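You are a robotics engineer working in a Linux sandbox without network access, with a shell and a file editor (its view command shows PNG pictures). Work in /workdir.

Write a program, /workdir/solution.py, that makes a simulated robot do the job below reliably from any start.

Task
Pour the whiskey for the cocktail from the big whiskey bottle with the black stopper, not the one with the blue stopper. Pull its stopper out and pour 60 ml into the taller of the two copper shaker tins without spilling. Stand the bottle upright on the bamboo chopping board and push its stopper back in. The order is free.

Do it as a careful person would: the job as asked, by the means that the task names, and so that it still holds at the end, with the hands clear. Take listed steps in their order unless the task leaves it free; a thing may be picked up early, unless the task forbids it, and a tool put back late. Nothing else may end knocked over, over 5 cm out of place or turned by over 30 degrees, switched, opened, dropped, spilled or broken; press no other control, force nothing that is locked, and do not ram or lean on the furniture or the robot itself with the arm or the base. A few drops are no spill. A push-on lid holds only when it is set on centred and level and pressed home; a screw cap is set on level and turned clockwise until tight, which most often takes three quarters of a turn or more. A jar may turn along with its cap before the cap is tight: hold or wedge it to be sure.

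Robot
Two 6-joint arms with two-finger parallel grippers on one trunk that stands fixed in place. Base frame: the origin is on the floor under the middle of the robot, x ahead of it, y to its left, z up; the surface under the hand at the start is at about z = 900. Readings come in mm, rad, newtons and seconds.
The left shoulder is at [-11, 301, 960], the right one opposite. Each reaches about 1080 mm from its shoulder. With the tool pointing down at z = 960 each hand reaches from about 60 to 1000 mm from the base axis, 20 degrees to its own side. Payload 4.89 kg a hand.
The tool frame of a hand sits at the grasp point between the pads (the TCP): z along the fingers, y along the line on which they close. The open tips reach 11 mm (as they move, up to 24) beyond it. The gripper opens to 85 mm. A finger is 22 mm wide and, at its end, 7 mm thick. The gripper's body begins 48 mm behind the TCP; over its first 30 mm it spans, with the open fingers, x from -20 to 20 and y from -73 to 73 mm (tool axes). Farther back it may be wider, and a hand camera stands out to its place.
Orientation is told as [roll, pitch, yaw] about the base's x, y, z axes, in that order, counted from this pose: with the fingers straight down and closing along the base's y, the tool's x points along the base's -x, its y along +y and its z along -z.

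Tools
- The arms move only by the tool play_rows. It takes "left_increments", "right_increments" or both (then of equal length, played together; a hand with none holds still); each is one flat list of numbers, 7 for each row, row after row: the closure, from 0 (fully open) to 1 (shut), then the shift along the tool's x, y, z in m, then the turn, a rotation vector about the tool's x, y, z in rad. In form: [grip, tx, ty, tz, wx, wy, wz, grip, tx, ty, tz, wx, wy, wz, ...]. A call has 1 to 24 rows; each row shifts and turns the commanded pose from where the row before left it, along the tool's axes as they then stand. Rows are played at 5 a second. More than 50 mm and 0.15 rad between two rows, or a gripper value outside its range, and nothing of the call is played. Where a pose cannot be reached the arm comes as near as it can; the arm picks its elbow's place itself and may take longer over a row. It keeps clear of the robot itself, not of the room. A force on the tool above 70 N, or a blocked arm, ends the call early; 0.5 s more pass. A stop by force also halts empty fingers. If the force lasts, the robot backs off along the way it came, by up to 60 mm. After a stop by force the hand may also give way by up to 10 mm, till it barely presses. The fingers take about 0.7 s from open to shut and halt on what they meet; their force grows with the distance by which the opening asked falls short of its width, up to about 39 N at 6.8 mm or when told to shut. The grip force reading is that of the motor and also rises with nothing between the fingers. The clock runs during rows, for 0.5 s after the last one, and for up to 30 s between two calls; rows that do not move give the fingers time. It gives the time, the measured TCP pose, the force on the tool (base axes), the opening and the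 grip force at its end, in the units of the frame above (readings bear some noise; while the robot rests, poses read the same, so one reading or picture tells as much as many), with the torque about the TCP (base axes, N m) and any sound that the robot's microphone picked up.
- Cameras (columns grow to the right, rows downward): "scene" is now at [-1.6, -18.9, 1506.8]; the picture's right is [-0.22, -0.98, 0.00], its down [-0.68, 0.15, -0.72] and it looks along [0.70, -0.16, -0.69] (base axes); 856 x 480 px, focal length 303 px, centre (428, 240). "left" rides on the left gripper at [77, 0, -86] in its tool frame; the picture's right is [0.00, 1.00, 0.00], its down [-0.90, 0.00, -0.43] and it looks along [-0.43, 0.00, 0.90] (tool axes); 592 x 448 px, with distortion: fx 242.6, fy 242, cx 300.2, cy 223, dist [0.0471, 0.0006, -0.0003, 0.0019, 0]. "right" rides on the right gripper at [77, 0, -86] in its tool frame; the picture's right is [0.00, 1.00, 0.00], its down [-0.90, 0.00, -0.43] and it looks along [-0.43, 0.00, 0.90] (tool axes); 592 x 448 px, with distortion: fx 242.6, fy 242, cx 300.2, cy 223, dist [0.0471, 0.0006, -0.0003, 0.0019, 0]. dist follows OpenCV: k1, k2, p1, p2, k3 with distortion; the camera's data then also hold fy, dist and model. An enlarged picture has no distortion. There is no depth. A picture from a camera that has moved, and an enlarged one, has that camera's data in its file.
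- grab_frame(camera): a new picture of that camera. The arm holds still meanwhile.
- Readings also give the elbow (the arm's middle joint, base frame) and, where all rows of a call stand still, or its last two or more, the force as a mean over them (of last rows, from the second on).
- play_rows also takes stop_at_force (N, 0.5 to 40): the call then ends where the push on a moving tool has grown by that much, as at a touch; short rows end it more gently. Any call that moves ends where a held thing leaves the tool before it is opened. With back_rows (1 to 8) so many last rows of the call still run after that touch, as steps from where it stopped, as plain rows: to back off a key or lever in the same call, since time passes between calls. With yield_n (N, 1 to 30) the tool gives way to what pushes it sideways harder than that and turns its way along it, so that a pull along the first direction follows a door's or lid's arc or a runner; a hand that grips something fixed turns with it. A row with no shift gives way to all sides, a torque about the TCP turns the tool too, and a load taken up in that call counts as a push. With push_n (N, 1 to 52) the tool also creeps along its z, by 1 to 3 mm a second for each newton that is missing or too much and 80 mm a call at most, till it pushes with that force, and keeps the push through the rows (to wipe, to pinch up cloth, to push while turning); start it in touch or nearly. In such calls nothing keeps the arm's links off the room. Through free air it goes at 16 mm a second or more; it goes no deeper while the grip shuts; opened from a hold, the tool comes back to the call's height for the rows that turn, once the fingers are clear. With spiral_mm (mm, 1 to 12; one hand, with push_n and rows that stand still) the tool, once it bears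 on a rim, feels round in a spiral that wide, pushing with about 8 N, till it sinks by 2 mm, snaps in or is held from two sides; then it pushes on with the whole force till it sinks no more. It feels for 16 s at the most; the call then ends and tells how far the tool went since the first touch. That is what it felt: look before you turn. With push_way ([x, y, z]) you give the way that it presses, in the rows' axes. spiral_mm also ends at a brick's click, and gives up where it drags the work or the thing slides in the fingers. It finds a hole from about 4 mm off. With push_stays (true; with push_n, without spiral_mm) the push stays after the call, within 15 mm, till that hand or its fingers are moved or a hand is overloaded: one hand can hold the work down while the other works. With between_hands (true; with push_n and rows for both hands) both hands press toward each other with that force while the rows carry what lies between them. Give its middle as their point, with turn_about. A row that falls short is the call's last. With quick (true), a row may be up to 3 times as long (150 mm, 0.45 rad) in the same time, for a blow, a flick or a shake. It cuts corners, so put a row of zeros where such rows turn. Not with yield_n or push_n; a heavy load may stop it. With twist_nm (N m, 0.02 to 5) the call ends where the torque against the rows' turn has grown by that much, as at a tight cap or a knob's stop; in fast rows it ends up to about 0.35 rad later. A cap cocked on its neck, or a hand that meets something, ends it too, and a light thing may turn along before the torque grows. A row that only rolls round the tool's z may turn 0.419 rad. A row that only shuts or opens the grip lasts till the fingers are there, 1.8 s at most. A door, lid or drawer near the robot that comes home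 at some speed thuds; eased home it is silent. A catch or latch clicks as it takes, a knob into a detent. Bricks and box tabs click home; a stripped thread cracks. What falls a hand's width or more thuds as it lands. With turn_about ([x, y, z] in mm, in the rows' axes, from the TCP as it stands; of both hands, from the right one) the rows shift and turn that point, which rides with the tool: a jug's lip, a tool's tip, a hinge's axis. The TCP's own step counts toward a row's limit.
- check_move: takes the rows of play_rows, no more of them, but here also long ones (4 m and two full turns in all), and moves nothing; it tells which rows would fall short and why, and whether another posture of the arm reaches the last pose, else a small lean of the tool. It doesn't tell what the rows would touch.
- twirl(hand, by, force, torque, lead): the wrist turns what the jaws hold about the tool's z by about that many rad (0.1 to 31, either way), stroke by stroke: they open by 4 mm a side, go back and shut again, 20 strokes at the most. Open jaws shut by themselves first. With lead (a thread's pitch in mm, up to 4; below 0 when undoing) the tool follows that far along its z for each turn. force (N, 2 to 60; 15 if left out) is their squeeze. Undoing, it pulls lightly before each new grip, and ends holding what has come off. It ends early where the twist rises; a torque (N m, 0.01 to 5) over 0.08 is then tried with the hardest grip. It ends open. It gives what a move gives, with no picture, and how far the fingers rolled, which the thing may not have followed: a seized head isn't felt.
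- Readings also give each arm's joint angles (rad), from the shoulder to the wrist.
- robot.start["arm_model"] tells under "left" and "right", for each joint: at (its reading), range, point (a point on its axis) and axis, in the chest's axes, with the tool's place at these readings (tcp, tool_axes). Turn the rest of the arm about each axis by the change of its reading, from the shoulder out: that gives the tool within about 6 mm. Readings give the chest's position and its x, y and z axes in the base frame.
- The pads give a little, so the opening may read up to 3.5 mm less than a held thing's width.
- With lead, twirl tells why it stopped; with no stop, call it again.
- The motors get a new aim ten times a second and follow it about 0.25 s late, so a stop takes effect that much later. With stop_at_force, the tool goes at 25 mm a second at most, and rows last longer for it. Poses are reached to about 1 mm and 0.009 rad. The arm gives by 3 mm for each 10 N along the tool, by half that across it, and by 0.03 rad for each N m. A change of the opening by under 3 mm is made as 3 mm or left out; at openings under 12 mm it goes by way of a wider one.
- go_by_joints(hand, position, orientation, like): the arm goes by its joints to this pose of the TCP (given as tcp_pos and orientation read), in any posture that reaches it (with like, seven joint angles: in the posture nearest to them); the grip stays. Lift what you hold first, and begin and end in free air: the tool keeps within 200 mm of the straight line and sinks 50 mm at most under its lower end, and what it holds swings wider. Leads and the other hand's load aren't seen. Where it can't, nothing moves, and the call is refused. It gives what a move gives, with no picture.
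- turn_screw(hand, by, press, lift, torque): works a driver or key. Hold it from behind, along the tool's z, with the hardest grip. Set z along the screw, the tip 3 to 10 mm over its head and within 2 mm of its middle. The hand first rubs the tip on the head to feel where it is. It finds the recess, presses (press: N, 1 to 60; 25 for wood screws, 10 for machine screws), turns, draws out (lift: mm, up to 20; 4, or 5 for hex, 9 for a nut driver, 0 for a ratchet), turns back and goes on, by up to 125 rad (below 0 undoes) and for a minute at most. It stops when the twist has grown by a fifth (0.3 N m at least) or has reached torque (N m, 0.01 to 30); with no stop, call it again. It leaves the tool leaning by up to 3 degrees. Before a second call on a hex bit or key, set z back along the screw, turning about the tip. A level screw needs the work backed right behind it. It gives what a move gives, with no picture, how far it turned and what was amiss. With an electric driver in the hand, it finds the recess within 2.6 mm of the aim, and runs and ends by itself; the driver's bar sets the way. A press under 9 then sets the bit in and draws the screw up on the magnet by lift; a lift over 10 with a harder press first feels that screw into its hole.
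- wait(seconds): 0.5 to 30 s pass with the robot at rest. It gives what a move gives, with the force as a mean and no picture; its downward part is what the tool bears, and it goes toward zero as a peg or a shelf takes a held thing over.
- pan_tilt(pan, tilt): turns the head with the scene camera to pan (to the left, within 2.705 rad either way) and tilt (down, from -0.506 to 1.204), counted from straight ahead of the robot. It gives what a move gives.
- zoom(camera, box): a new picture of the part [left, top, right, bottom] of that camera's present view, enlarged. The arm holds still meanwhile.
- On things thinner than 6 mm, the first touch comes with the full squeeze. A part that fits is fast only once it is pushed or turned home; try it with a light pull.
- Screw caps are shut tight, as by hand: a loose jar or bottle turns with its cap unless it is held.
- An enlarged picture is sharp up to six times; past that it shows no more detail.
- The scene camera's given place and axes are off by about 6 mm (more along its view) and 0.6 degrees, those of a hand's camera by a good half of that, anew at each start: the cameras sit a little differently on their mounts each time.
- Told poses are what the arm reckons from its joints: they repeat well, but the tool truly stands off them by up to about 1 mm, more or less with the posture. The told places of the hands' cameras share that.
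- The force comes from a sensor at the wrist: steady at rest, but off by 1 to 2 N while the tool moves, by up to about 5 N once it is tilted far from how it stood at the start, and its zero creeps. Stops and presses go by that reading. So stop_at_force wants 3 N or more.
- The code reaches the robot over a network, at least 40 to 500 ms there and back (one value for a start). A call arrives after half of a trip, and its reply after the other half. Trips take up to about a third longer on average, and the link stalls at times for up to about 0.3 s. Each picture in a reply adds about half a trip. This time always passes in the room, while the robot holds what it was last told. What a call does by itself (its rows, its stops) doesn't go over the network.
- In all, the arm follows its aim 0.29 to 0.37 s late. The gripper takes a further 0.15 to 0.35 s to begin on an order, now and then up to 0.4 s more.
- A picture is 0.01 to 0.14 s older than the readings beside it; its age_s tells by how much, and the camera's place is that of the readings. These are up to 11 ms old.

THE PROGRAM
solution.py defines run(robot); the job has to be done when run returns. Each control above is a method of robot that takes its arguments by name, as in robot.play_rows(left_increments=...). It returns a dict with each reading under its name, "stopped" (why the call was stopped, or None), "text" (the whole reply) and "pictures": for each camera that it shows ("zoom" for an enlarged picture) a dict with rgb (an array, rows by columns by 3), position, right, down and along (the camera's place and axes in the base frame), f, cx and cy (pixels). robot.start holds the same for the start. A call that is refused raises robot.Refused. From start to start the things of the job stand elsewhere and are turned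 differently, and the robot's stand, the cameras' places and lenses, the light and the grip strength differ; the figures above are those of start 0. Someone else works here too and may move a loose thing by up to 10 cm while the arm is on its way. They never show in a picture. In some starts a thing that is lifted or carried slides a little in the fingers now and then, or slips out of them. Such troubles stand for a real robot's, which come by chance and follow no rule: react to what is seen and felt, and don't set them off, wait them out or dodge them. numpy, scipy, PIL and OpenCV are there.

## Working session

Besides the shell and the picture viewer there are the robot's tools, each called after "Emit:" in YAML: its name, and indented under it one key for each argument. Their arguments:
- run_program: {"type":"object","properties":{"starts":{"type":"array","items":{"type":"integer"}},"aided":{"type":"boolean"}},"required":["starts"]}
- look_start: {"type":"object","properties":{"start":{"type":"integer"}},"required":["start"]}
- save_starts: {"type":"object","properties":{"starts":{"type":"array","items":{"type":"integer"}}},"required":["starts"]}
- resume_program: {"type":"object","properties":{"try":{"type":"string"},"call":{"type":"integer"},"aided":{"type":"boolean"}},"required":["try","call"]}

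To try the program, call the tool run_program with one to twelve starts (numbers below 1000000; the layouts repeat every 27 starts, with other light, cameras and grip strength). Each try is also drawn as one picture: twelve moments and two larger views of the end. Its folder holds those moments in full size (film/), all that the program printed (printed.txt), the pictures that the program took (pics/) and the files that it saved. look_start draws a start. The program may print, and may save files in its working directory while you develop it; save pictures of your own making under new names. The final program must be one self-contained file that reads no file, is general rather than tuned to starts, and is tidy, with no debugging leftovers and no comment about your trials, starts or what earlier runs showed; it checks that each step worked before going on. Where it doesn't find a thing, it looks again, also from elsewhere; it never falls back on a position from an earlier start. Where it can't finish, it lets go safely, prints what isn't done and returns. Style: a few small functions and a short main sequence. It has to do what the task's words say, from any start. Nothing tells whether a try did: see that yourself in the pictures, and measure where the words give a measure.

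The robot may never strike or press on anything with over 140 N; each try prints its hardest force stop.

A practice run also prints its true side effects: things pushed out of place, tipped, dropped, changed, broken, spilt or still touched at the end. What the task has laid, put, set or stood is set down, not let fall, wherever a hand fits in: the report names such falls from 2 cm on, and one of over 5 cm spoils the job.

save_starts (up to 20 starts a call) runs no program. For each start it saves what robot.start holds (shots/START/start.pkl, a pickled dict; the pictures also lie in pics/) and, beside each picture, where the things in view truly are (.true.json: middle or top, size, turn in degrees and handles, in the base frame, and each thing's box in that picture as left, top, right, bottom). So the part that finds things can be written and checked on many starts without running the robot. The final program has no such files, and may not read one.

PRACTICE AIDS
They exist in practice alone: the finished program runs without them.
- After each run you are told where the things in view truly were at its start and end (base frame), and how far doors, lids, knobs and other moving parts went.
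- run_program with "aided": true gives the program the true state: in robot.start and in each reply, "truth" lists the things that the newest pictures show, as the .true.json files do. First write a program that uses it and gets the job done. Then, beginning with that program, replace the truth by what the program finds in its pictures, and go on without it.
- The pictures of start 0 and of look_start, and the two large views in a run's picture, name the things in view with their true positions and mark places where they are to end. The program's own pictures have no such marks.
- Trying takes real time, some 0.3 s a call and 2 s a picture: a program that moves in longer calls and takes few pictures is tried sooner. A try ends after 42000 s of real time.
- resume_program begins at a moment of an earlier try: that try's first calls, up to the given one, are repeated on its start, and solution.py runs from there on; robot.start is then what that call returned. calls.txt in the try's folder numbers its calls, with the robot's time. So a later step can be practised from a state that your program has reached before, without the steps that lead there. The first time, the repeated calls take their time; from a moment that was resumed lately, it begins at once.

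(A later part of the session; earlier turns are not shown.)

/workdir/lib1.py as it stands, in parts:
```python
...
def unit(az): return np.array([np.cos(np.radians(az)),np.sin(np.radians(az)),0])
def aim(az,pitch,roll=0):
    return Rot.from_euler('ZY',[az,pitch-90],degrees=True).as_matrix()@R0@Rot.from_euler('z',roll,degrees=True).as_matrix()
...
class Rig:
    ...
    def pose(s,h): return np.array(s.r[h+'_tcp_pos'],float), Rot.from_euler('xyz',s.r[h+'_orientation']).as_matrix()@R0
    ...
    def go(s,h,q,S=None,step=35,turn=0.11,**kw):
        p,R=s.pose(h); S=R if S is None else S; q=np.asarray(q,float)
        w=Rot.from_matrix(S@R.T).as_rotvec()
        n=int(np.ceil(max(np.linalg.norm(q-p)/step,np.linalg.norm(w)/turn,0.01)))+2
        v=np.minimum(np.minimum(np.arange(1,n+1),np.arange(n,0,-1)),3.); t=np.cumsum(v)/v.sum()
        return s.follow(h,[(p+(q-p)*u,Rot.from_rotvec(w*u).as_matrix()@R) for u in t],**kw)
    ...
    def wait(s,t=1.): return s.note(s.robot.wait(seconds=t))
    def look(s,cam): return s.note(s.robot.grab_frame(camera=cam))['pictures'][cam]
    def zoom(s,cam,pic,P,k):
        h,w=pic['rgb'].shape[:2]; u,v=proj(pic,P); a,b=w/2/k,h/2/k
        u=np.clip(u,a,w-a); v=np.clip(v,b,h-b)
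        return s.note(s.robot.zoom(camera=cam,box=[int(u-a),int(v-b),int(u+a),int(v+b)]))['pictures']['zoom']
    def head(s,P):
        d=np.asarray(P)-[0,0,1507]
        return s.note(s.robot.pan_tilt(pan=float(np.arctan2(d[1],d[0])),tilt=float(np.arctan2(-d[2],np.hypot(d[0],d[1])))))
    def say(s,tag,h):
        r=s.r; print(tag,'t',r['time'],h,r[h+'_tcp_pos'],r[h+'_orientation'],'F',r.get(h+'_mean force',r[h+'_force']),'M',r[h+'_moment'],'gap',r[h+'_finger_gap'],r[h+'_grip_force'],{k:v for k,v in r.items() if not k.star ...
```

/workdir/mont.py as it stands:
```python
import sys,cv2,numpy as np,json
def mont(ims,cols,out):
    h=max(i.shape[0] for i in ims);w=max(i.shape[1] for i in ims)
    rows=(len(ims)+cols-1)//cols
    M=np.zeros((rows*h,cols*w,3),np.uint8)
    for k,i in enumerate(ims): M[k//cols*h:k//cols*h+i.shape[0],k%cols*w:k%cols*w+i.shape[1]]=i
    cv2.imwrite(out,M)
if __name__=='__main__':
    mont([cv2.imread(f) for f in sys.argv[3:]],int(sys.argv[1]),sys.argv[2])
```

```bash
cd /workdir; head -32 runs/004_start13/printed.txt | cut -c1-260; ls runs/004_start13/pics/*.png | xargs -n1 basename | tr '\n' ' '
```

```text
pre t 10.8 left [773.8, -47.9, 1168.0] [-0.009, -1.222, -0.782] F [2.84, -0.85, -0.29] M [0.08, 0.1, -0.2] gap 85.1 0.1 {}
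at t 14.3 left [836.3, -109.8, 1135.2] [-0.009, -1.22, -0.775] F [2.66, -1.05, -0.11] M [0.08, 0.08, -0.17] gap 85.1 0.0 {}
shut t 17.8 left [836.6, -109.2, 1134.8] [-0.009, -1.22, -0.775] F [4.23, 1.07, 0.07] M [0.12, 0.11, -0.17] gap 29.1 41.8 {}
lift t 21.9 left [836.0, -109.8, 1155.0] [0.004, -1.22, -0.786] F [2.96, -1.35, -11.98] M [0.14, 0.14, -0.17] gap 29.1 41.8 {}
lift t 25.9 left [837.2, -108.2, 1324.9] [-0.005, -1.223, -0.78] F [2.96, -1.25, -11.85] M [0.15, 0.15, -0.19] gap 29.1 41.5 {}
{'name': 'rye whiskey bottle', 'centre': [841.0, -113.0, 1219.0], 'size': [101.0, 58.0, 258.0], 'yaw': 85.0, 'tilt': 0, 'foot_top_z': [1090.0, 1348.0]}
beta 5.0 yaw -45.0
above t 34.0 left [507.5, 8.6, 1163.0] [0.012, -1.225, 0.082] F [2.3, -0.59, -13.04] M [0.06, -0.07, 0.05] gap 29.1 41.4 {}
STOPPED stopped in row 9 (left hand): the force on the tool changed by as much as was asked; the commanded pose now lies on the row's line, as far along as the tool got
down t 37.9 left [507.8, 7.9, 1153.6] [0.009, -1.225, 0.084] F [2.56, -0.09, -11.35] M [0.1, -0.07, 0.06] gap 29.1 41.7 {}
open t 40.8 left [508.1, 8.1, 1152.8] [-0.002, -1.225, 0.089] F [2.78, -0.51, -2.81] M [0.11, -0.13, 0.09] gap 85.1 0.1 {}
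{'name': 'rye whiskey bottle', 'centre': [514.0, 9.0, 1047.0], 'size': [101.0, 58.0, 258.0], 'yaw': 134.0, 'tilt': 0, 'foot_top_z': [918.0, 1176.0]}
pre t 49.1 left [439.2, 86.1, 1032.9] [-0.01, -1.182, -0.796] F [3.03, -0.57, -0.29] M [0.08, 0.12, -0.25] gap 85.1 0.1 {}
at t 55.0 left [501.9, 21.3, 1023.1] [0.004, -1.187, -0.808] F [2.6, -0.98, -0.2] M [0.06, 0.1, -0.19] gap 85.1 0.0 {}
shut t 58.9 left [502.3, 21.5, 1023.2] [0.003, -1.19, -0.806] F [3.49, 1.6, 0.23] M [0.25, 0.36, -0.29] gap 57.0 41.9 {}
{'name': 'rye whiskey bottle', 'centre': [514.0, 8.0, 1048.0], 'size': [101.0, 58.0, 258.0], 'yaw': 134.0, 'tilt': 0, 'foot_top_z': [918.0, 1177.0]}
at t 67.5 right [513.8, 7.9, 1201.0] [0.002, 0.0, 0.782] F [0.19, -0.05, 0.46] M [0.05, 0.03, 0.05] gap 85.1 0.0 {}
shut t 71.4 right [513.7, 8.0, 1200.6] [-0.002, 0.003, 0.784] F [0.51, 0.46, 0.39] M [0.0, 0.06, 0.03] gap 34.9 41.8 {}
 t 71.4 left [502.1, 20.8, 1023.2] [0.002, -1.189, -0.806] F [2.05, -1.56, 0.69] M [0.06, 0.38, -0.24] gap 57.0 41.5 {}
pull t 72.9 right [514.0, 8.1, 1200.6] [-0.002, 0.003, 0.784] F [0.3, 0.1, -11.2] M [-0.02, 0.04, 0.03] gap 34.9 41.3 {}
     t 72.9 left [502.3, 20.9, 1023.2] [0.004, -1.189, -0.806] F [2.9, -1.1, 0.0] M [0.05, 0.13, -0.25] gap 57.0 41.4 {}
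pull t 74.2 right [513.5, 8.1, 1208.6] [-0.002, 0.003, 0.784] F [0.4, 0.1, -0.4] M [-0.02, 0.05, 0.03] gap 34.9 41.7 {'heard': 'pop'}
     t 74.2 left [502.1, 21.0, 1023.2] [0.002, -1.189, -0.804] F [3.6, -2.1, 0.4] M [0.56, 0.32, -0.19] gap 57.0 41.6 {'heard': 'pop'}
pull t 75.5 right [514.0, 8.1, 1212.7] [-0.002, 0.003, 0.784] F [0.6, -0.2, -0.2] M [0.03, 0.12, 0.02] gap 34.9 41.6 {}
     t 75.5 left [501.9, 20.7, 1023.2] [0.002, -1.188, -0.806] F [2.7, -3.2, -0.1] M [0.41, 0.32, -0.21] gap 57.0 41.4 {}
pull t 76.7 right [513.6, 8.1, 1216.8] [-0.002, 0.003, 0.784] F [0.6, 0.1, 0.0] M [-0.02, 0.09, 0.01] gap 34.9 41.7 {}
     t 76.7 left [501.7, 20.3, 1023.0] [0.002, -1.188, -0.808] F [1.4, -1.5, 0.0] M [-0.11, 0.0, -0.41] gap 57.0 41.6 {}
pull t 78.0 right [513.5, 8.0, 1219.9] [-0.002, 0.003, 0.784] F [0.6, 0.0, -0.1] M [-0.01, 0.1, 0.01] gap 34.9 41.4 {}
     t 78.0 left [501.5, 20.5, 1023.0] [0.002, -1.188, -0.806] F [1.7, -3.6, -0.7] M [0.31, 0.34, -0.14] gap 57.0 41.3 {}
pull t 79.2 right [513.4, 7.6, 1223.8] [-0.002, 0.003, 0.784] F [0.6, -0.5, -0.4] M [0.07, 0.1, 0.03] gap 34.9 41.6 {}
     t 79.2 left [501.3, 20.6, 1023.0] [0.002, -1.188, -0.806] F [-1.4, -2.6, 2.1] M [-0.14, 0.03, -0.37] gap 57.0 41.6 {}
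pull t 80.5 right [513.3, 7.3, 1228.2] [-0.002, 0.003, 0.784] F [0.4, 0.2, 0.0] M [-0.03, 0.07, 0.01] gap 34.9 41.6 {}
000_left.png 000_right.png 000_scene.png 003_scene.png 005_left.png 008_left.png 013_left.png 016_left.png 017_scene.png 018_zoom.png 024_scene.png 034_left.png 035_scene.png 037_left.png 039_left.png 045_left.png 048_left.png 049_scene.png 050_zoom.png 052_right.png 053_zoom.png 057_right.png 061_right.png 062_scene.png 063_zoom.png 076_right.png 077_zoom.png 079_right.png 080_zoom.png 
```

View /workdir/runs/004_start13/film.png

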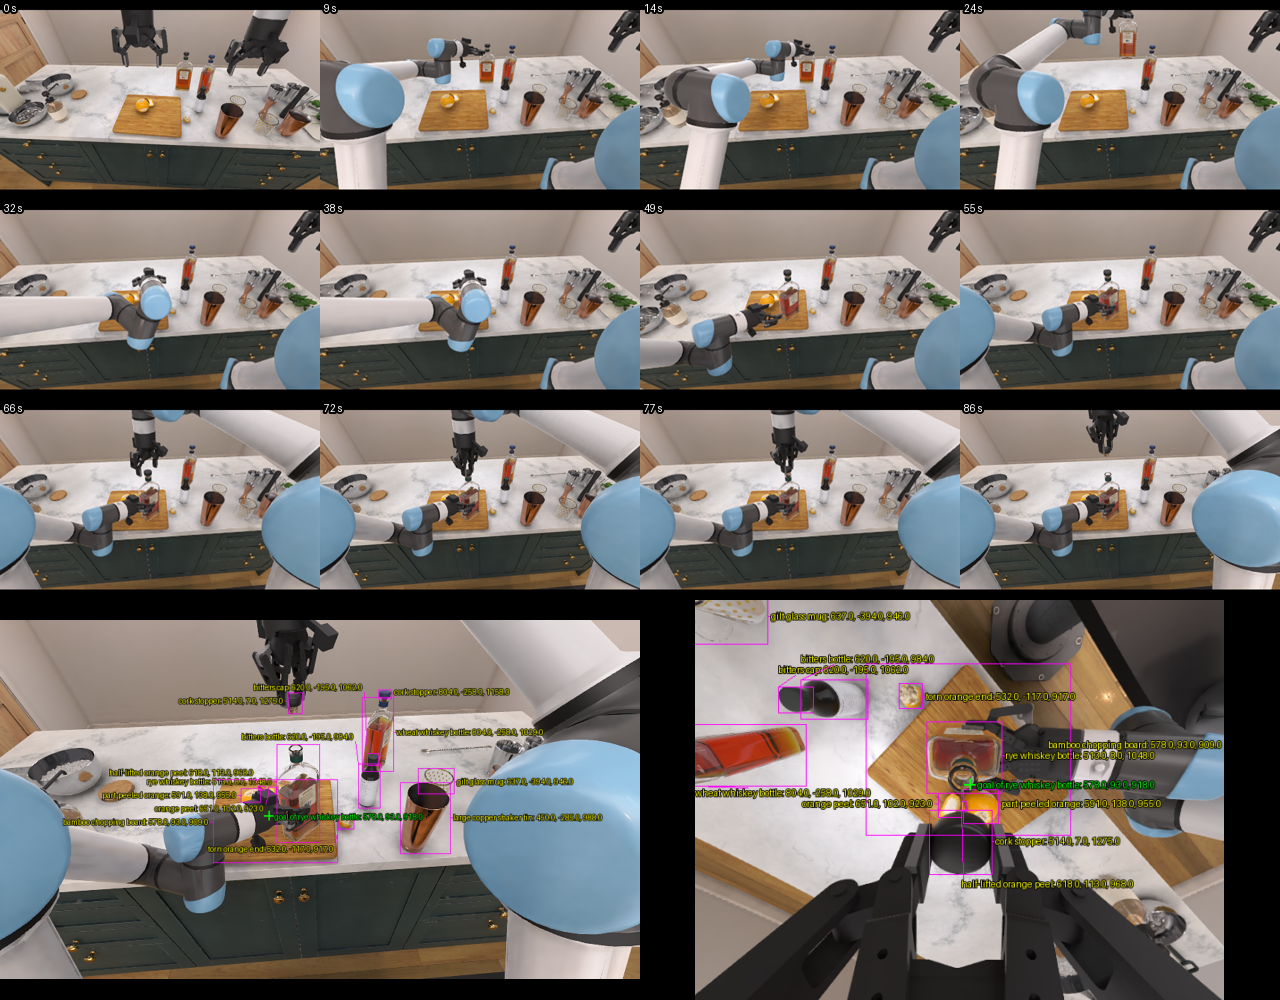

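```bash
cd /workdir; P=runs/004_start13/pics; python3 mont.py 3 tmp/m1.png $P/{005,008,013,034,037,039,045}_left.png $P/{052,061}_right.png;  python3 mont.py 2 tmp/m2.png $P/{018,050,063,077}_zoom.png
```

```text
(no output)
```

View /workdir/tmp/m1.png

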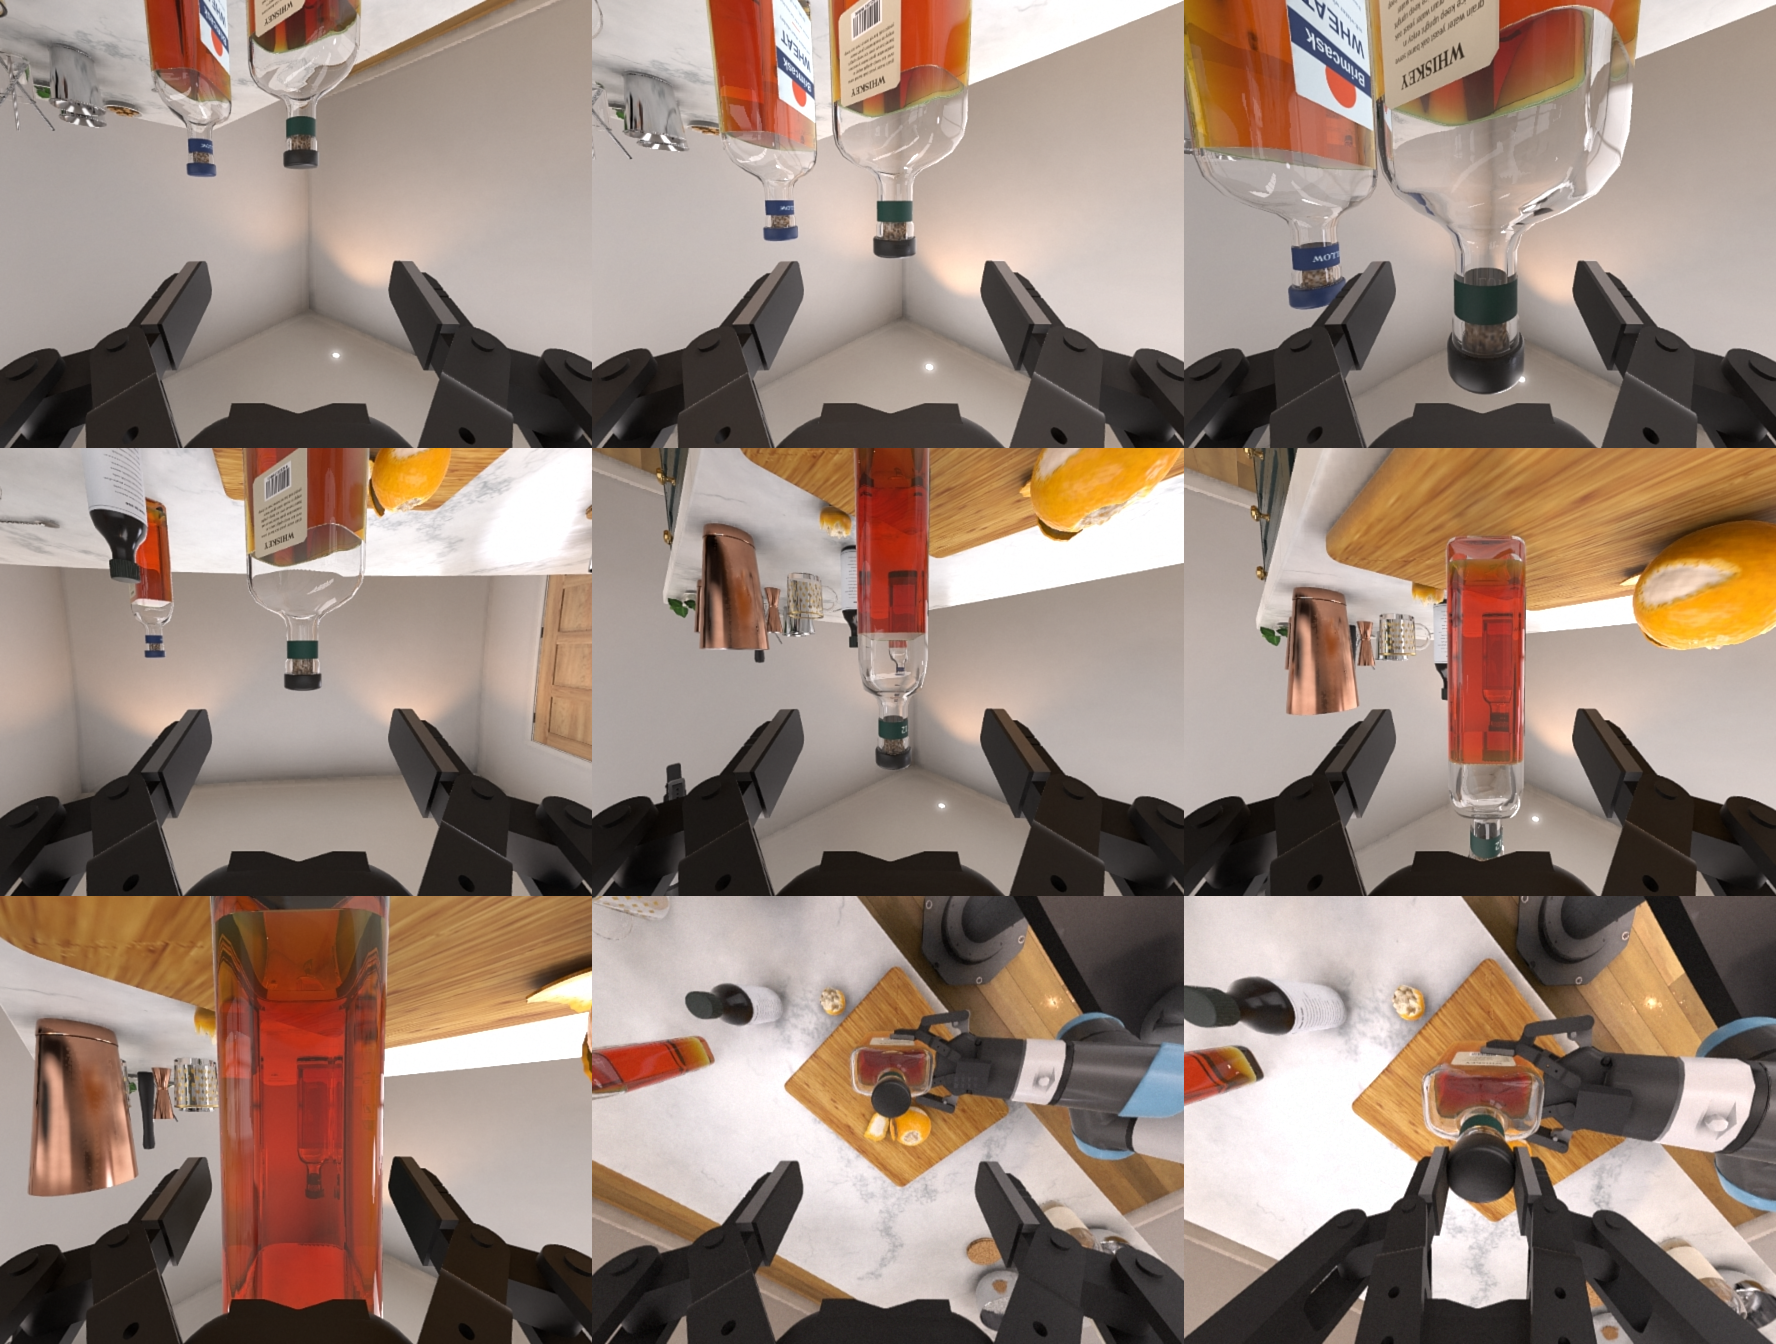

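View /workdir/tmp/m2.png

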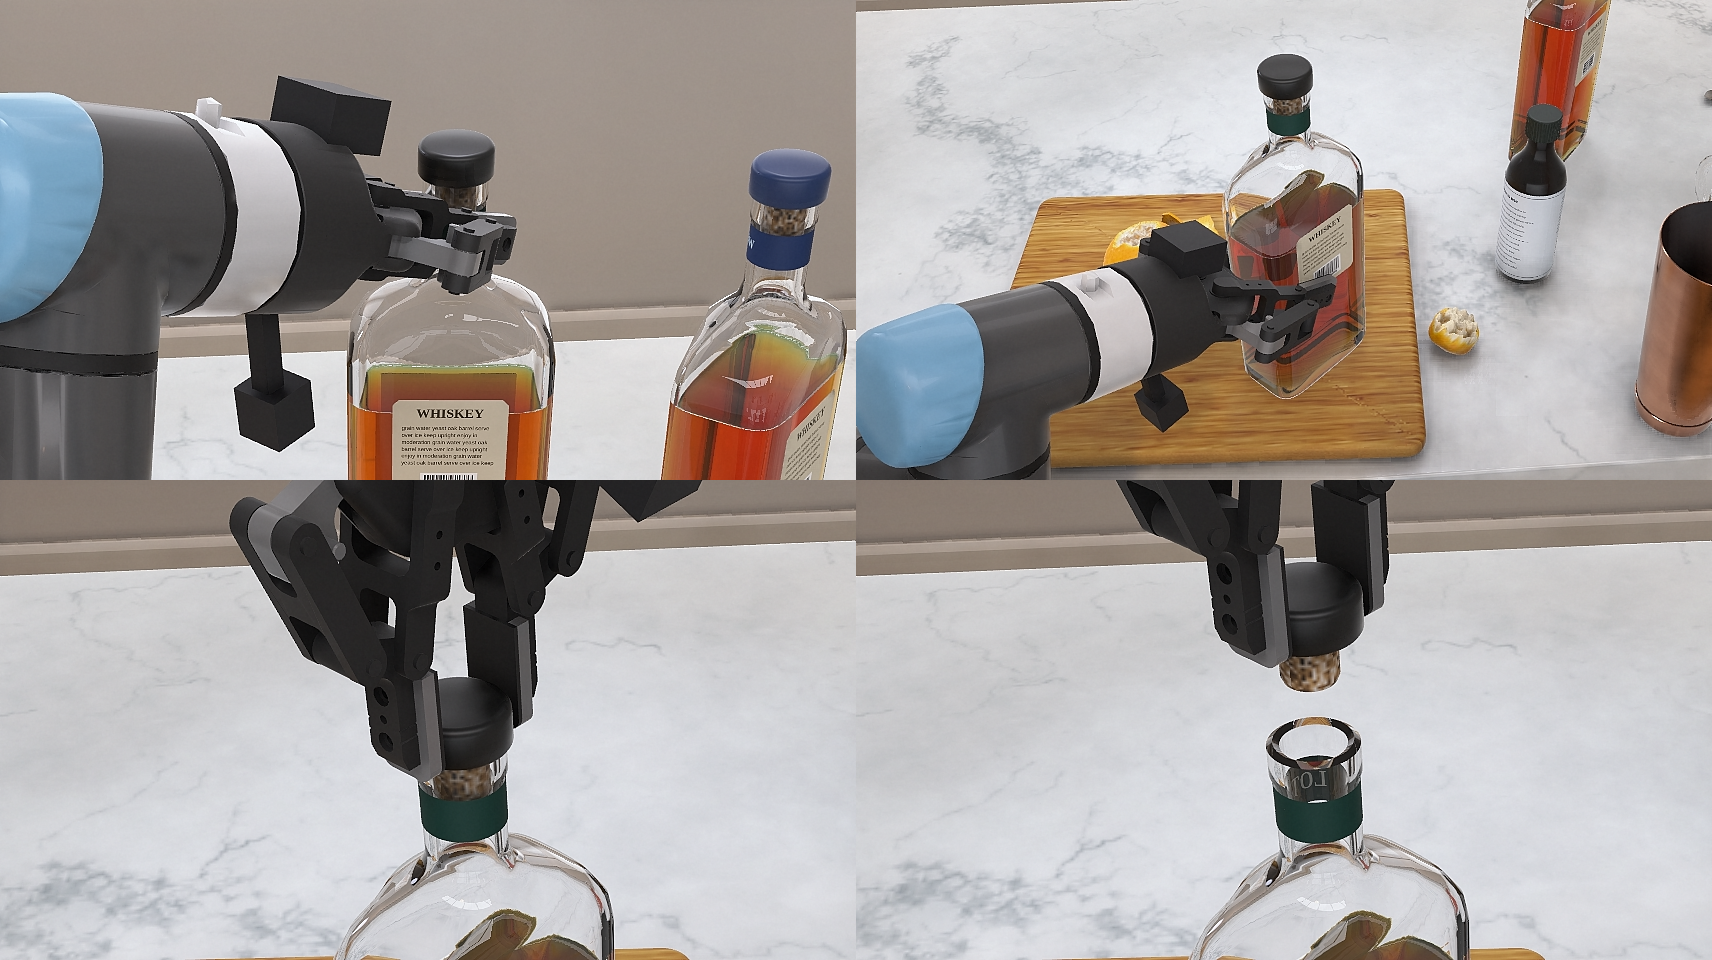

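```bash
cd /workdir; cat > e3.py <<'E'
def run(robot):
    g=Rig(robot); T=g.truth; g.grip={'left':1.,'right':1.}
    tin=np.array([450,-285,1076.])
    p,R=g.pose('left'); mouth=R.T@(np.array([513,8,1177.])-p)
    g.go('right',[480,-520,1380],aim(0,90))
    g.go('left',p+UP*100,step=20); g.wait(); g.say('lift','left')
    def at(th):
        R=aim(-90,22+th); m=tin-unit(-90)*15+UP*(45+max(0,72-th)*3.)
        return m-R@mouth,R
    q,R=at(60)
    g.head(tin+[0,100,0])
    g.go('left',q,aim(-90,22),step=20); g.wait(2); g.say('upright','left'); sc=g.look('scene'); g.zoom('scene',sc,q,3); g.look('left')
    g.go('left',q,R,turn=0.06); g.wait(2); g.say('60','left')
    f0=None
    for th in np.arange(66,95,1.):
        g.go('left',*at(th),step=10); g.wait(1.5); g.say(f'{th}','left')
        f=g.r['left_mean force'][2]
        if f0 is None or th<71: f0=f
        if th%2==0 or f>f0+0.1: g.zoom('scene',sc,tin+[0,70,40],3)
        if f>f0+0.3: break
    for k in range(8):
        g.wait(1.5); g.say(f'{th} hold','left')
    g.zoom('scene',sc,tin+[0,70,40],3)
    g.go('left',*at(th-5),step=10); g.wait(1.5); g.say('back','left')
    g.go('left',*at(66),step=10); g.wait(1.5); g.say('back66','left')
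    g.go('left',q,R,step=10); g.wait(1.5); g.say('back60','left')
    g.go('left',q,aim(-90,22),turn=0.06); g.wait(2); g.say('upright','left'); sc=g.look('scene'); g.zoom('scene',sc,q,3); g.look('left')
    print(T['rye whiskey bottle'],T['large copper shaker tin'])
    g.go('right',tin+[77,0,200],aim(0,90)); pic=g.look('right'); g.zoom('right',pic,tin-UP*150,4)
    print(g.r['text'])
E
cat lib1.py e3.py > solution.py
```

```text
(no output)
```

Emit:
resume_program:
  try: "004_start13"
  call: 69
  aided: true

```text
start 13: the program ran to its end; ended at 165 s after 50 calls; force stops 0; side effects: whiskey rye is still touched; whiskey rye/cap is still touched; picture: runs/005_start13/film.png
truly, at the start (base frame, mm): rye whiskey bottle middle [840.0, -114.0, 1029.0], turned 85.0 degrees; large copper shaker tin middle [450.0, -285.0, 988.0], turned -125.0 degrees; chopping board top [578.0, 93.0, 918.0], turned 88.0 degrees; bitters cap middle [620.0, -195.0, 1062.0], turned 112.0 degrees; bitters bottle middle [620.0, -195.0, 984.0], turned 112.0 degrees; torn orange end middle [532.0, -117.0, 917.0], turned 90.0 degrees; cork stopper middle [804.0, -258.0, 1158.0], turned 142.0 degrees; part-peeled orange middle [591.0, 138.0, 955.0], turned 90.0 degrees; half-lifted orange peel middle [618.0, 113.0, 968.0], turned 90.0 degrees; gilt glass mug middle [637.0, -394.0, 946.0], turned 18.0 degrees; gilt rocks glass middle [485.0, -500.0, 946.0], turned 110.0 degrees
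truly, at the end (base frame, mm): rye whiskey bottle middle [449.0, -144.0, 1120.0], turned 90.0 degrees; large copper shaker tin middle [450.0, -285.0, 988.0], turned -125.0 degrees; chopping board top [578.0, 93.0, 918.0], turned 88.0 degrees; cork stopper middle [527.0, -284.0, 1252.0], turned 89.0 degrees; bitters cap middle [620.0, -195.0, 1062.0], turned 112.0 degrees; torn orange end middle [532.0, -117.0, 917.0], turned 90.0 degrees; bitters bottle middle [620.0, -195.0, 984.0], turned 112.0 degrees; cork stopper middle [804.0, -258.0, 1158.0], turned 142.0 degrees; bamboo chopping board middle [578.0, 93.0, 909.0], turned 88.0 degrees; half-lifted orange peel middle [618.0, 113.0, 968.0], turned 90.0 degrees; part-peeled orange middle [591.0, 138.0, 955.0], turned 90.0 degrees; orange peel middle [651.0, 102.0, 923.0]; gilt glass mug middle [637.0, -394.0, 946.0], turned 18.0 degrees; wheat whiskey bottle middle [804.0, -258.0, 1029.0], turned 142.0 degrees; gilt rocks glass middle [485.0, -500.0, 946.0], turned 110.0 degrees; tall copper jigger middle [600.0, -565.0, 961.0], turned 90.0 degrees
-0.04, -0.15, -11.34] M [-0.04, 0.02, 0.0] gap 57.0 41.7 {}
71.0 hold t 134.5 left [450.5, -118.5, 1091.0] [-0.002, 0.054, -1.571] F [-0.05, -0.19, -11.35] M [-0.03, -0.03, -0.01] gap 57.0 41.6 {}
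71.0 hold t 136.5 left [450.5, -118.5, 1091.0] [-0.002, 0.054, -1.571] F [-0.07, -0.16, -11.34] M [-0.04, 0.01, 0.0] gap 57.0 41.5 {}
71.0 hold t 138.6 left [450.4, -118.5, 1091.0] [-0.002, 0.054, -1.571] F [-0.08, -0.09, -11.32] M [-0.02, -0.03, -0.01] gap 57.0 42.1 {}
71.0 hold t 140.7 left [450.5, -118.5, 1091.0] [-0.002, 0.054, -1.571] F [-0.12, -0.06, -11.27] M [-0.05, 0.01, -0.01] gap 57.0 41.7 {}
71.0 hold t 142.8 left [450.4, -118.5, 1091.0] [-0.002, 0.054, -1.571] F [-0.17, -0.07, -11.27] M [-0.03, -0.01, -0.01] gap 57.0 41.6 {}
71.0 hold t 144.8 left [450.5, -118.5, 1091.0] [-0.002, 0.054, -1.571] F [-0.16, -0.08, -11.25] M [-0.01, -0.04, -0.01] gap 57.0 41.4 {}
back t 148.2 left [450.4, -122.4, 1093.2] [0.0, -0.033, -1.571] F [0.12, -0.05, -11.68] M [-0.01, 0.0, 0.0] gap 57.0 41.6 {}
back66 t 151.5 left [450.4, -122.4, 1093.2] [0.0, -0.033, -1.571] F [0.06, 0.0, -11.66] M [-0.02, 0.01, 0.0] gap 57.0 41.6 {}
back60 t 154.8 left [449.9, -127.1, 1095.9] [0.002, -0.14, -1.573] F [0.19, -0.45, -11.49] M [0.05, 0.03, 0.01] gap 57.0 41.4 {}
upright t 162.0 left [449.8, -126.7, 1095.3] [0.0, -1.188, -1.571] F [2.35, -0.55, -10.57] M [0.4, 0.13, -0.31] gap 57.0 40.8 {}
{'name': 'rye whiskey bottle', 'centre': [449.0, -145.0, 1120.0], 'size': [101.0, 58.0, 258.0], 'yaw': 90.0, 'tilt': 0, 'foot_top_z': [991.0, 1249.0]} {'name': 'large copper shaker tin', 'centre': [450.0, -285.0, 988.0], 'size': [92.0, 90.0, 176.0], 'yaw': -125.0, 'tilt': 0, 'foot_top_z': [900.0, 1076.0]}
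time: 164.9
left_tcp_pos: [449.8, -126.7, 1095.2]
left_orientation: [0.0, -1.188, -1.571]
left_force: [2.6, -0.5, -10.6]
left_moment: [0.41, 0.14, -0.36]
left_finger_gap: 57.0
left_grip_force: 41.9
left_joint angles: [0.422, 0.283, 0.0, 1.991, 3.07, 0.562, -0.693]
left_elbow: [165.1, 365.0, 1367.9]
right_tcp_pos: [526.8, -284.2, 1276.7]
right_orientation: [0.002, 0.002, -0.005]
right_force: [0.5, -0.3, -0.4]
right_moment: [0.02, 0.09, 0.02]
right_finger_gap: 34.9
right_grip_force: 41.4
right_joint angles: [0.003, -0.003, 0.0, 1.225, 1.222, 1.569, 0.009]
right_elbow: [59.0, -413.1, 1385.0]
right joints allow a turn about the tool's z of: [2.967, -2.967]
chest position: [0.2, -0.2, 960.2]
chest axes: [[1.0, 0.0, -0.0002], [0.0, 1.0, 0.0001], [0.0002, -0.0001, 1.0]]
head pan, tilt: [-0.389, 0.724]
```

```bash
cd /workdir; head -24 runs/005_start13/printed.txt | cut -c1-200; P=runs/005_start13/pics; ls $P/*.png | xargs -n1 basename | tr '\n' ' '
```

```text
lift t 94.1 left [502.3, 21.2, 1122.9] [0.0, -1.185, -0.804] F [3.21, -1.78, -12.1] M [0.24, 0.22, -0.17] gap 57.0 41.3 {}
upright t 100.6 left [450.1, -128.3, 1096.4] [0.012, -1.187, -1.58] F [2.25, -0.43, -10.59] M [0.41, 0.13, -0.3] gap 57.0 41.7 {}
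60 t 108.1 left [450.1, -127.2, 1096.0] [0.0, -0.141, -1.573] F [0.63, -0.53, -11.62] M [0.11, 0.1, -0.02] gap 57.0 41.5 {}
66.0 t 111.4 left [450.7, -122.3, 1092.8] [-0.002, -0.035, -1.57] F [0.65, -0.29, -11.26] M [0.02, 0.1, -0.01] gap 57.0 41.1 {}
67.0 t 114.8 left [450.6, -121.4, 1092.6] [-0.004, -0.018, -1.571] F [0.33, -0.82, -11.62] M [0.09, 0.02, -0.01] gap 57.0 42.2 {}
68.0 t 118.2 left [450.2, -120.3, 1092.0] [0.004, -0.002, -1.571] F [0.49, -0.6, -11.83] M [0.02, 0.07, 0.0] gap 57.0 41.0 {}
69.0 t 121.6 left [451.1, -119.3, 1091.8] [0.001, 0.019, -1.571] F [0.26, -0.08, -11.74] M [-0.01, 0.03, 0.01] gap 57.0 41.7 {}
70.0 t 124.9 left [450.0, -119.3, 1091.4] [0.0, 0.033, -1.571] F [0.48, -0.38, -11.79] M [-0.03, 0.06, 0.0] gap 57.0 41.7 {}
71.0 t 128.3 left [450.4, -118.5, 1091.0] [-0.002, 0.054, -1.571] F [0.02, -0.22, -11.33] M [-0.04, -0.02, 0.0] gap 57.0 41.4 {}
71.0 hold t 130.4 left [450.5, -118.5, 1091.0] [-0.002, 0.054, -1.571] F [-0.01, -0.15, -11.33] M [-0.02, 0.0, 0.0] gap 57.0 41.6 {}
71.0 hold t 132.4 left [450.5, -118.5, 1091.0] [-0.002, 0.054, -1.571] F [-0.04, -0.15, -11.34] M [-0.04, 0.02, 0.0] gap 57.0 41.7 {}
71.0 hold t 134.5 left [450.5, -118.5, 1091.0] [-0.002, 0.054, -1.571] F [-0.05, -0.19, -11.35] M [-0.03, -0.03, -0.01] gap 57.0 41.6 {}
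71.0 hold t 136.5 left [450.5, -118.5, 1091.0] [-0.002, 0.054, -1.571] F [-0.07, -0.16, -11.34] M [-0.04, 0.01, 0.0] gap 57.0 41.5 {}
71.0 hold t 138.6 left [450.4, -118.5, 1091.0] [-0.002, 0.054, -1.571] F [-0.08, -0.09, -11.32] M [-0.02, -0.03, -0.01] gap 57.0 42.1 {}
71.0 hold t 140.7 left [450.5, -118.5, 1091.0] [-0.002, 0.054, -1.571] F [-0.12, -0.06, -11.27] M [-0.05, 0.01, -0.01] gap 57.0 41.7 {}
71.0 hold t 142.8 left [450.4, -118.5, 1091.0] [-0.002, 0.054, -1.571] F [-0.17, -0.07, -11.27] M [-0.03, -0.01, -0.01] gap 57.0 41.6 {}
71.0 hold t 144.8 left [450.5, -118.5, 1091.0] [-0.002, 0.054, -1.571] F [-0.16, -0.08, -11.25] M [-0.01, -0.04, -0.01] gap 57.0 41.4 {}
back t 148.2 left [450.4, -122.4, 1093.2] [0.0, -0.033, -1.571] F [0.12, -0.05, -11.68] M [-0.01, 0.0, 0.0] gap 57.0 41.6 {}
back66 t 151.5 left [450.4, -122.4, 1093.2] [0.0, -0.033, -1.571] F [0.06, 0.0, -11.66] M [-0.02, 0.01, 0.0] gap 57.0 41.6 {}
back60 t 154.8 left [449.9, -127.1, 1095.9] [0.002, -0.14, -1.573] F [0.19, -0.45, -11.49] M [0.05, 0.03, 0.01] gap 57.0 41.4 {}
upright t 162.0 left [449.8, -126.7, 1095.3] [0.0, -1.188, -1.571] F [2.35, -0.55, -10.57] M [0.4, 0.13, -0.31] gap 57.0 40.8 {}
{'name': 'rye whiskey bottle', 'centre': [449.0, -145.0, 1120.0], 'size': [101.0, 58.0, 258.0], 'yaw': 90.0, 'tilt': 0, 'foot_top_z': [991.0, 1249.0]} {'name': 'large copper shaker tin', 'centre': [45
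time: 164.9
left_tcp_pos: [449.8, -126.7, 1095.2]
084_zoom.png 093_scene.png 094_zoom.png 095_left.png 101_zoom.png 107_zoom.png 113_zoom.png 117_zoom.png 128_zoom.png 139_scene.png 140_zoom.png 141_left.png 143_right.png 144_zoom.png 
```

```bash
cd /workdir; P=runs/005_start13/pics; python3 mont.py 2 tmp/m1.png $P/{094_zoom,128_zoom,095_left,143_right}.png; sed -n '75,119p' runs/005_start13/calls.txt | tr '\n' ';'
```

```text
75 100.6 s wait;76 100.6 s grab_frame;77 100.7 s zoom;78 100.8 s grab_frame;79 105.6 s play_rows;80 108.1 s wait;81 109.4 s play_rows;82 111.4 s wait;83 111.5 s zoom;84 112.8 s play_rows;85 114.8 s wait;86 116.1 s play_rows;87 118.2 s wait;88 118.2 s zoom;89 119.5 s play_rows;90 121.6 s wait;91 122.8 s play_rows;92 124.9 s wait;93 124.9 s zoom;94 126.2 s play_rows;95 128.3 s wait;96 128.3 s zoom;97 130.4 s wait;98 132.4 s wait;99 134.5 s wait;100 136.5 s wait;101 138.6 s wait;102 140.7 s wait;103 142.8 s wait;104 144.8 s wait;105 144.8 s zoom;106 146.1 s play_rows;107 148.2 s wait;108 149.4 s play_rows;109 151.5 s wait;110 152.8 s play_rows;111 154.8 s wait;112 159.5 s play_rows;113 162.0 s wait;114 162.1 s grab_frame;115 162.2 s zoom;116 162.2 s grab_frame;117 164.9 s play_rows;118 164.9 s grab_frame;119 165.0 s zoom;
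```

View /workdir/tmp/m1.png

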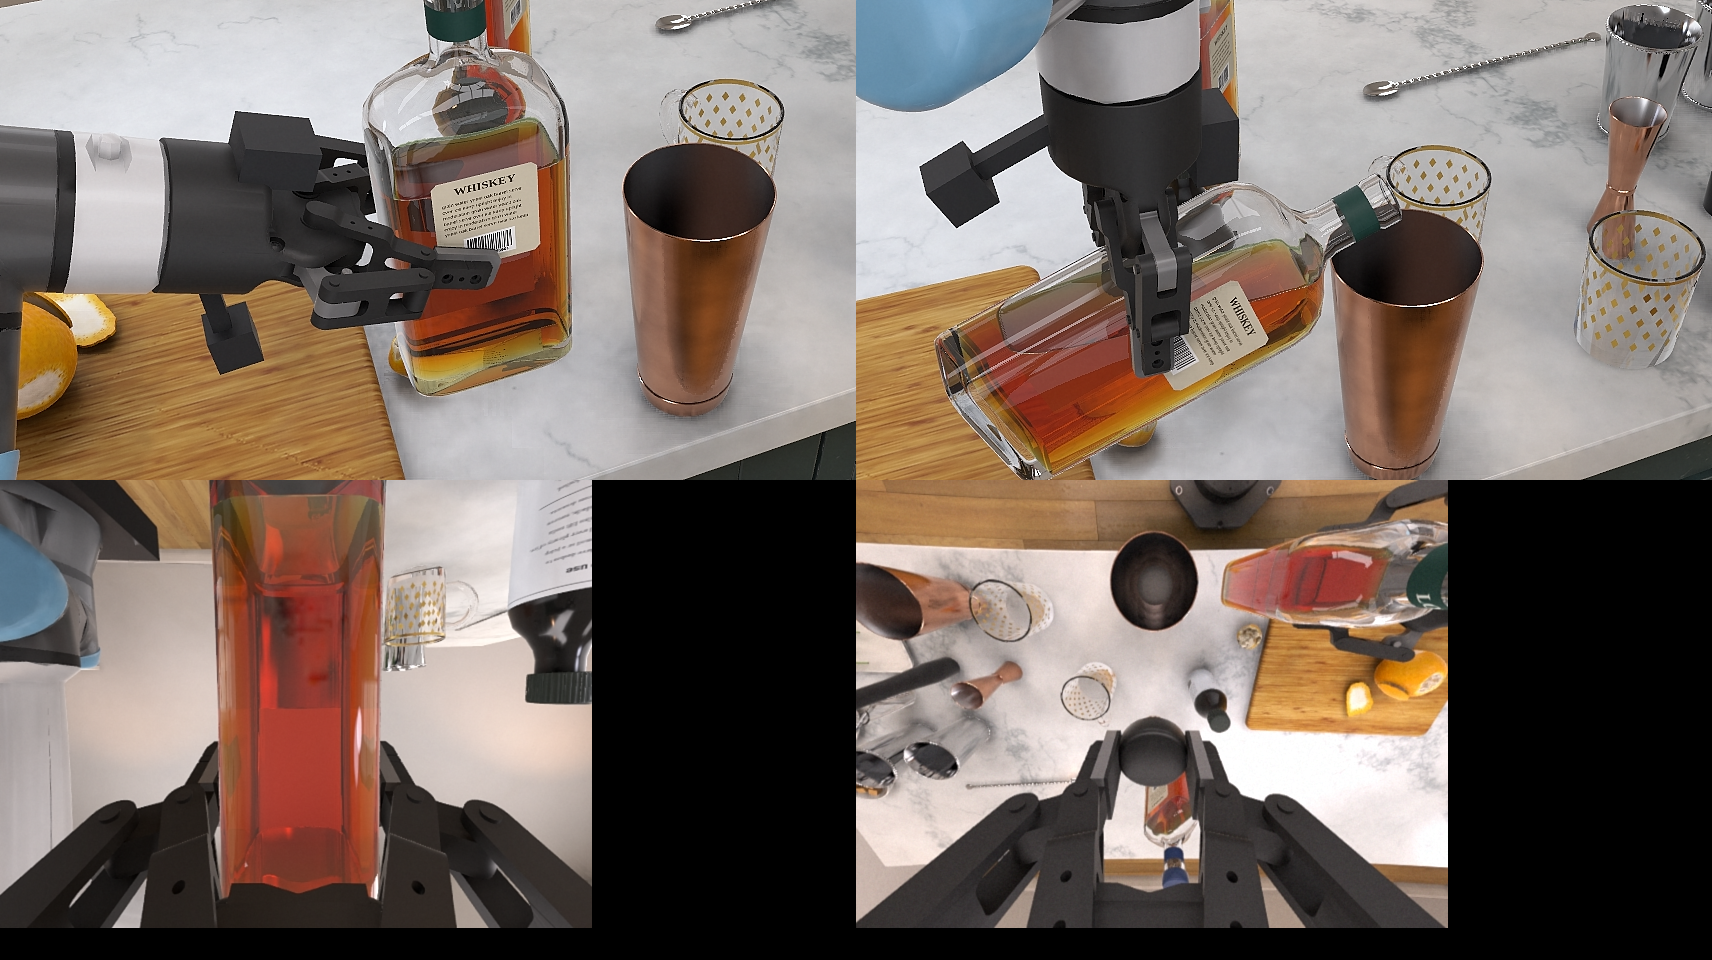

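```bash
cd /workdir; cat > e4.py <<'E'
def run(robot):
    g=Rig(robot); g.wait(0.5); g.grip={'left':1.,'right':1.}
    tin=np.array([450,-285,1076.])
    mouth=aim(-46.1,21.8).T@(np.array([513,8,1177.])-[501.1,20.9,1023.1])
    def at(th):
        R=aim(-90,22+th); m=tin-unit(-90)*15+UP*(45+max(0,72-th)*3.)
        return m-R@mouth,R
    sc=g.look('scene'); tot=0
    for th in np.arange(74,92,1.):
        g.go('left',*at(th),step=10); f=[]
        for k in range(4):
            g.wait(1); f.append(g.r['left_mean force'][2])
        print(th,g.r['time'],np.degrees(g.r['left_orientation'][1])+68,f,g.r['left_moment'],g.r.get('heard'))
        g.zoom('scene',sc,tin+[0,30,30],6)
        if f[-1]-f[0]>0.2: break
    f=[]
    for k in range(8):
        g.wait(1); f.append(g.r['left_mean force'][2])
    print(f,g.r['time'])
    g.zoom('scene',sc,tin+[0,30,30],6)
    q,R=at(60)
    g.go('left',*at(70),step=10)
    g.go('left',q,aim(-90,22),turn=0.06); g.wait(2); g.say('upright','left'); g.zoom('scene',sc,q,3)
    g.go('right',tin+[77,0,200],aim(0,90)); pic=g.look('right'); g.zoom('right',pic,tin-UP*150,4)
    print(g.truth['rye whiskey bottle'],g.truth['large copper shaker tin'])
E
cat lib1.py e4.py > solution.py
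```

```text
(no output)
```

Emit:
resume_program:
  try: "005_start13"
  call: 104
  aided: true

```text
start 13: the program ran to its end; ended at 178 s after 24 calls; force stops 0; side effects: whiskey rye is still touched; whiskey rye/cap is still touched; picture: runs/006_start13/film.png
truly, at the start (base frame, mm): rye whiskey bottle middle [840.0, -114.0, 1029.0], turned 85.0 degrees; large copper shaker tin middle [450.0, -285.0, 988.0], turned -125.0 degrees; chopping board top [578.0, 93.0, 918.0], turned 88.0 degrees; bitters cap middle [620.0, -195.0, 1062.0], turned 112.0 degrees; bitters bottle middle [620.0, -195.0, 984.0], turned 112.0 degrees; torn orange end middle [532.0, -117.0, 917.0], turned 90.0 degrees; cork stopper middle [804.0, -258.0, 1158.0], turned 142.0 degrees; part-peeled orange middle [591.0, 138.0, 955.0], turned 90.0 degrees; half-lifted orange peel middle [618.0, 113.0, 968.0], turned 90.0 degrees; gilt glass mug middle [637.0, -394.0, 946.0], turned 18.0 degrees; gilt rocks glass middle [485.0, -500.0, 946.0], turned 110.0 degrees
truly, at the end (base frame, mm): rye whiskey bottle middle [450.0, -145.0, 1120.0], turned 90.0 degrees; large copper shaker tin middle [450.0, -285.0, 988.0], turned -125.0 degrees; chopping board top [578.0, 93.0, 918.0], turned 88.0 degrees; cork stopper middle [527.0, -285.0, 1251.0], turned 89.0 degrees; bitters cap middle [620.0, -195.0, 1062.0], turned 112.0 degrees; torn orange end middle [532.0, -117.0, 917.0], turned 90.0 degrees; bitters bottle middle [620.0, -195.0, 984.0], turned 112.0 degrees; cork stopper middle [804.0, -258.0, 1158.0], turned 142.0 degrees; bamboo chopping board middle [578.0, 93.0, 909.0], turned 88.0 degrees; half-lifted orange peel middle [618.0, 113.0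, 968.0], turned 90.0 degrees; part-peeled orange middle [591.0, 138.0, 955.0], turned 90.0 degrees; orange peel middle [651.0, 102.0, 923.0]; gilt glass mug middle [637.0, -394.0, 946.0], turned 18.0 degrees; wheat whiskey bottle middle [804.0, -258.0, 1029.0], turned 142.0 degrees; gilt rocks glass middle [485.0, -500.0, 946.0], turned 110.0 degrees; tall copper jigger middle [600.0, -565.0, 961.0], turned 90.0 degrees
74.0 153.4 74.07335262838673 [-11.96, -11.84, -11.72, -11.75] [-0.05, -0.04, -0.02] None
[-11.74, -11.71, -11.71, -11.73, -11.76, -11.76, -11.78, -11.78] 165.8
upright t 175.0 left [450.0, -127.4, 1095.2] [0.004, -1.178, -1.572] F [1.94, -0.65, -10.36] M [0.43, 0.12, -0.28] gap 57.0 41.4 {}
{'name': 'rye whiskey bottle', 'centre': [450.0, -145.0, 1120.0], 'size': [101.0, 58.0, 258.0], 'yaw': 90.0, 'tilt': 0, 'foot_top_z': [991.0, 1249.0]} {'name': 'large copper shaker tin', 'centre': [450.0, -285.0, 988.0], 'size': [92.0, 90.0, 176.0], 'yaw': -125.0, 'tilt': 0, 'foot_top_z': [900.0, 1076.0]}
```

```bash
cd /workdir; P=runs/006_start13/pics; ls $P/*.png | xargs -n1 basename | tr '\n' ' '; python3 mont.py 2 tmp/m1.png $(ls $P/*zoom.png | tail -4)
```

```text
131_scene.png 137_zoom.png 148_zoom.png 153_zoom.png 155_right.png 156_zoom.png 
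```

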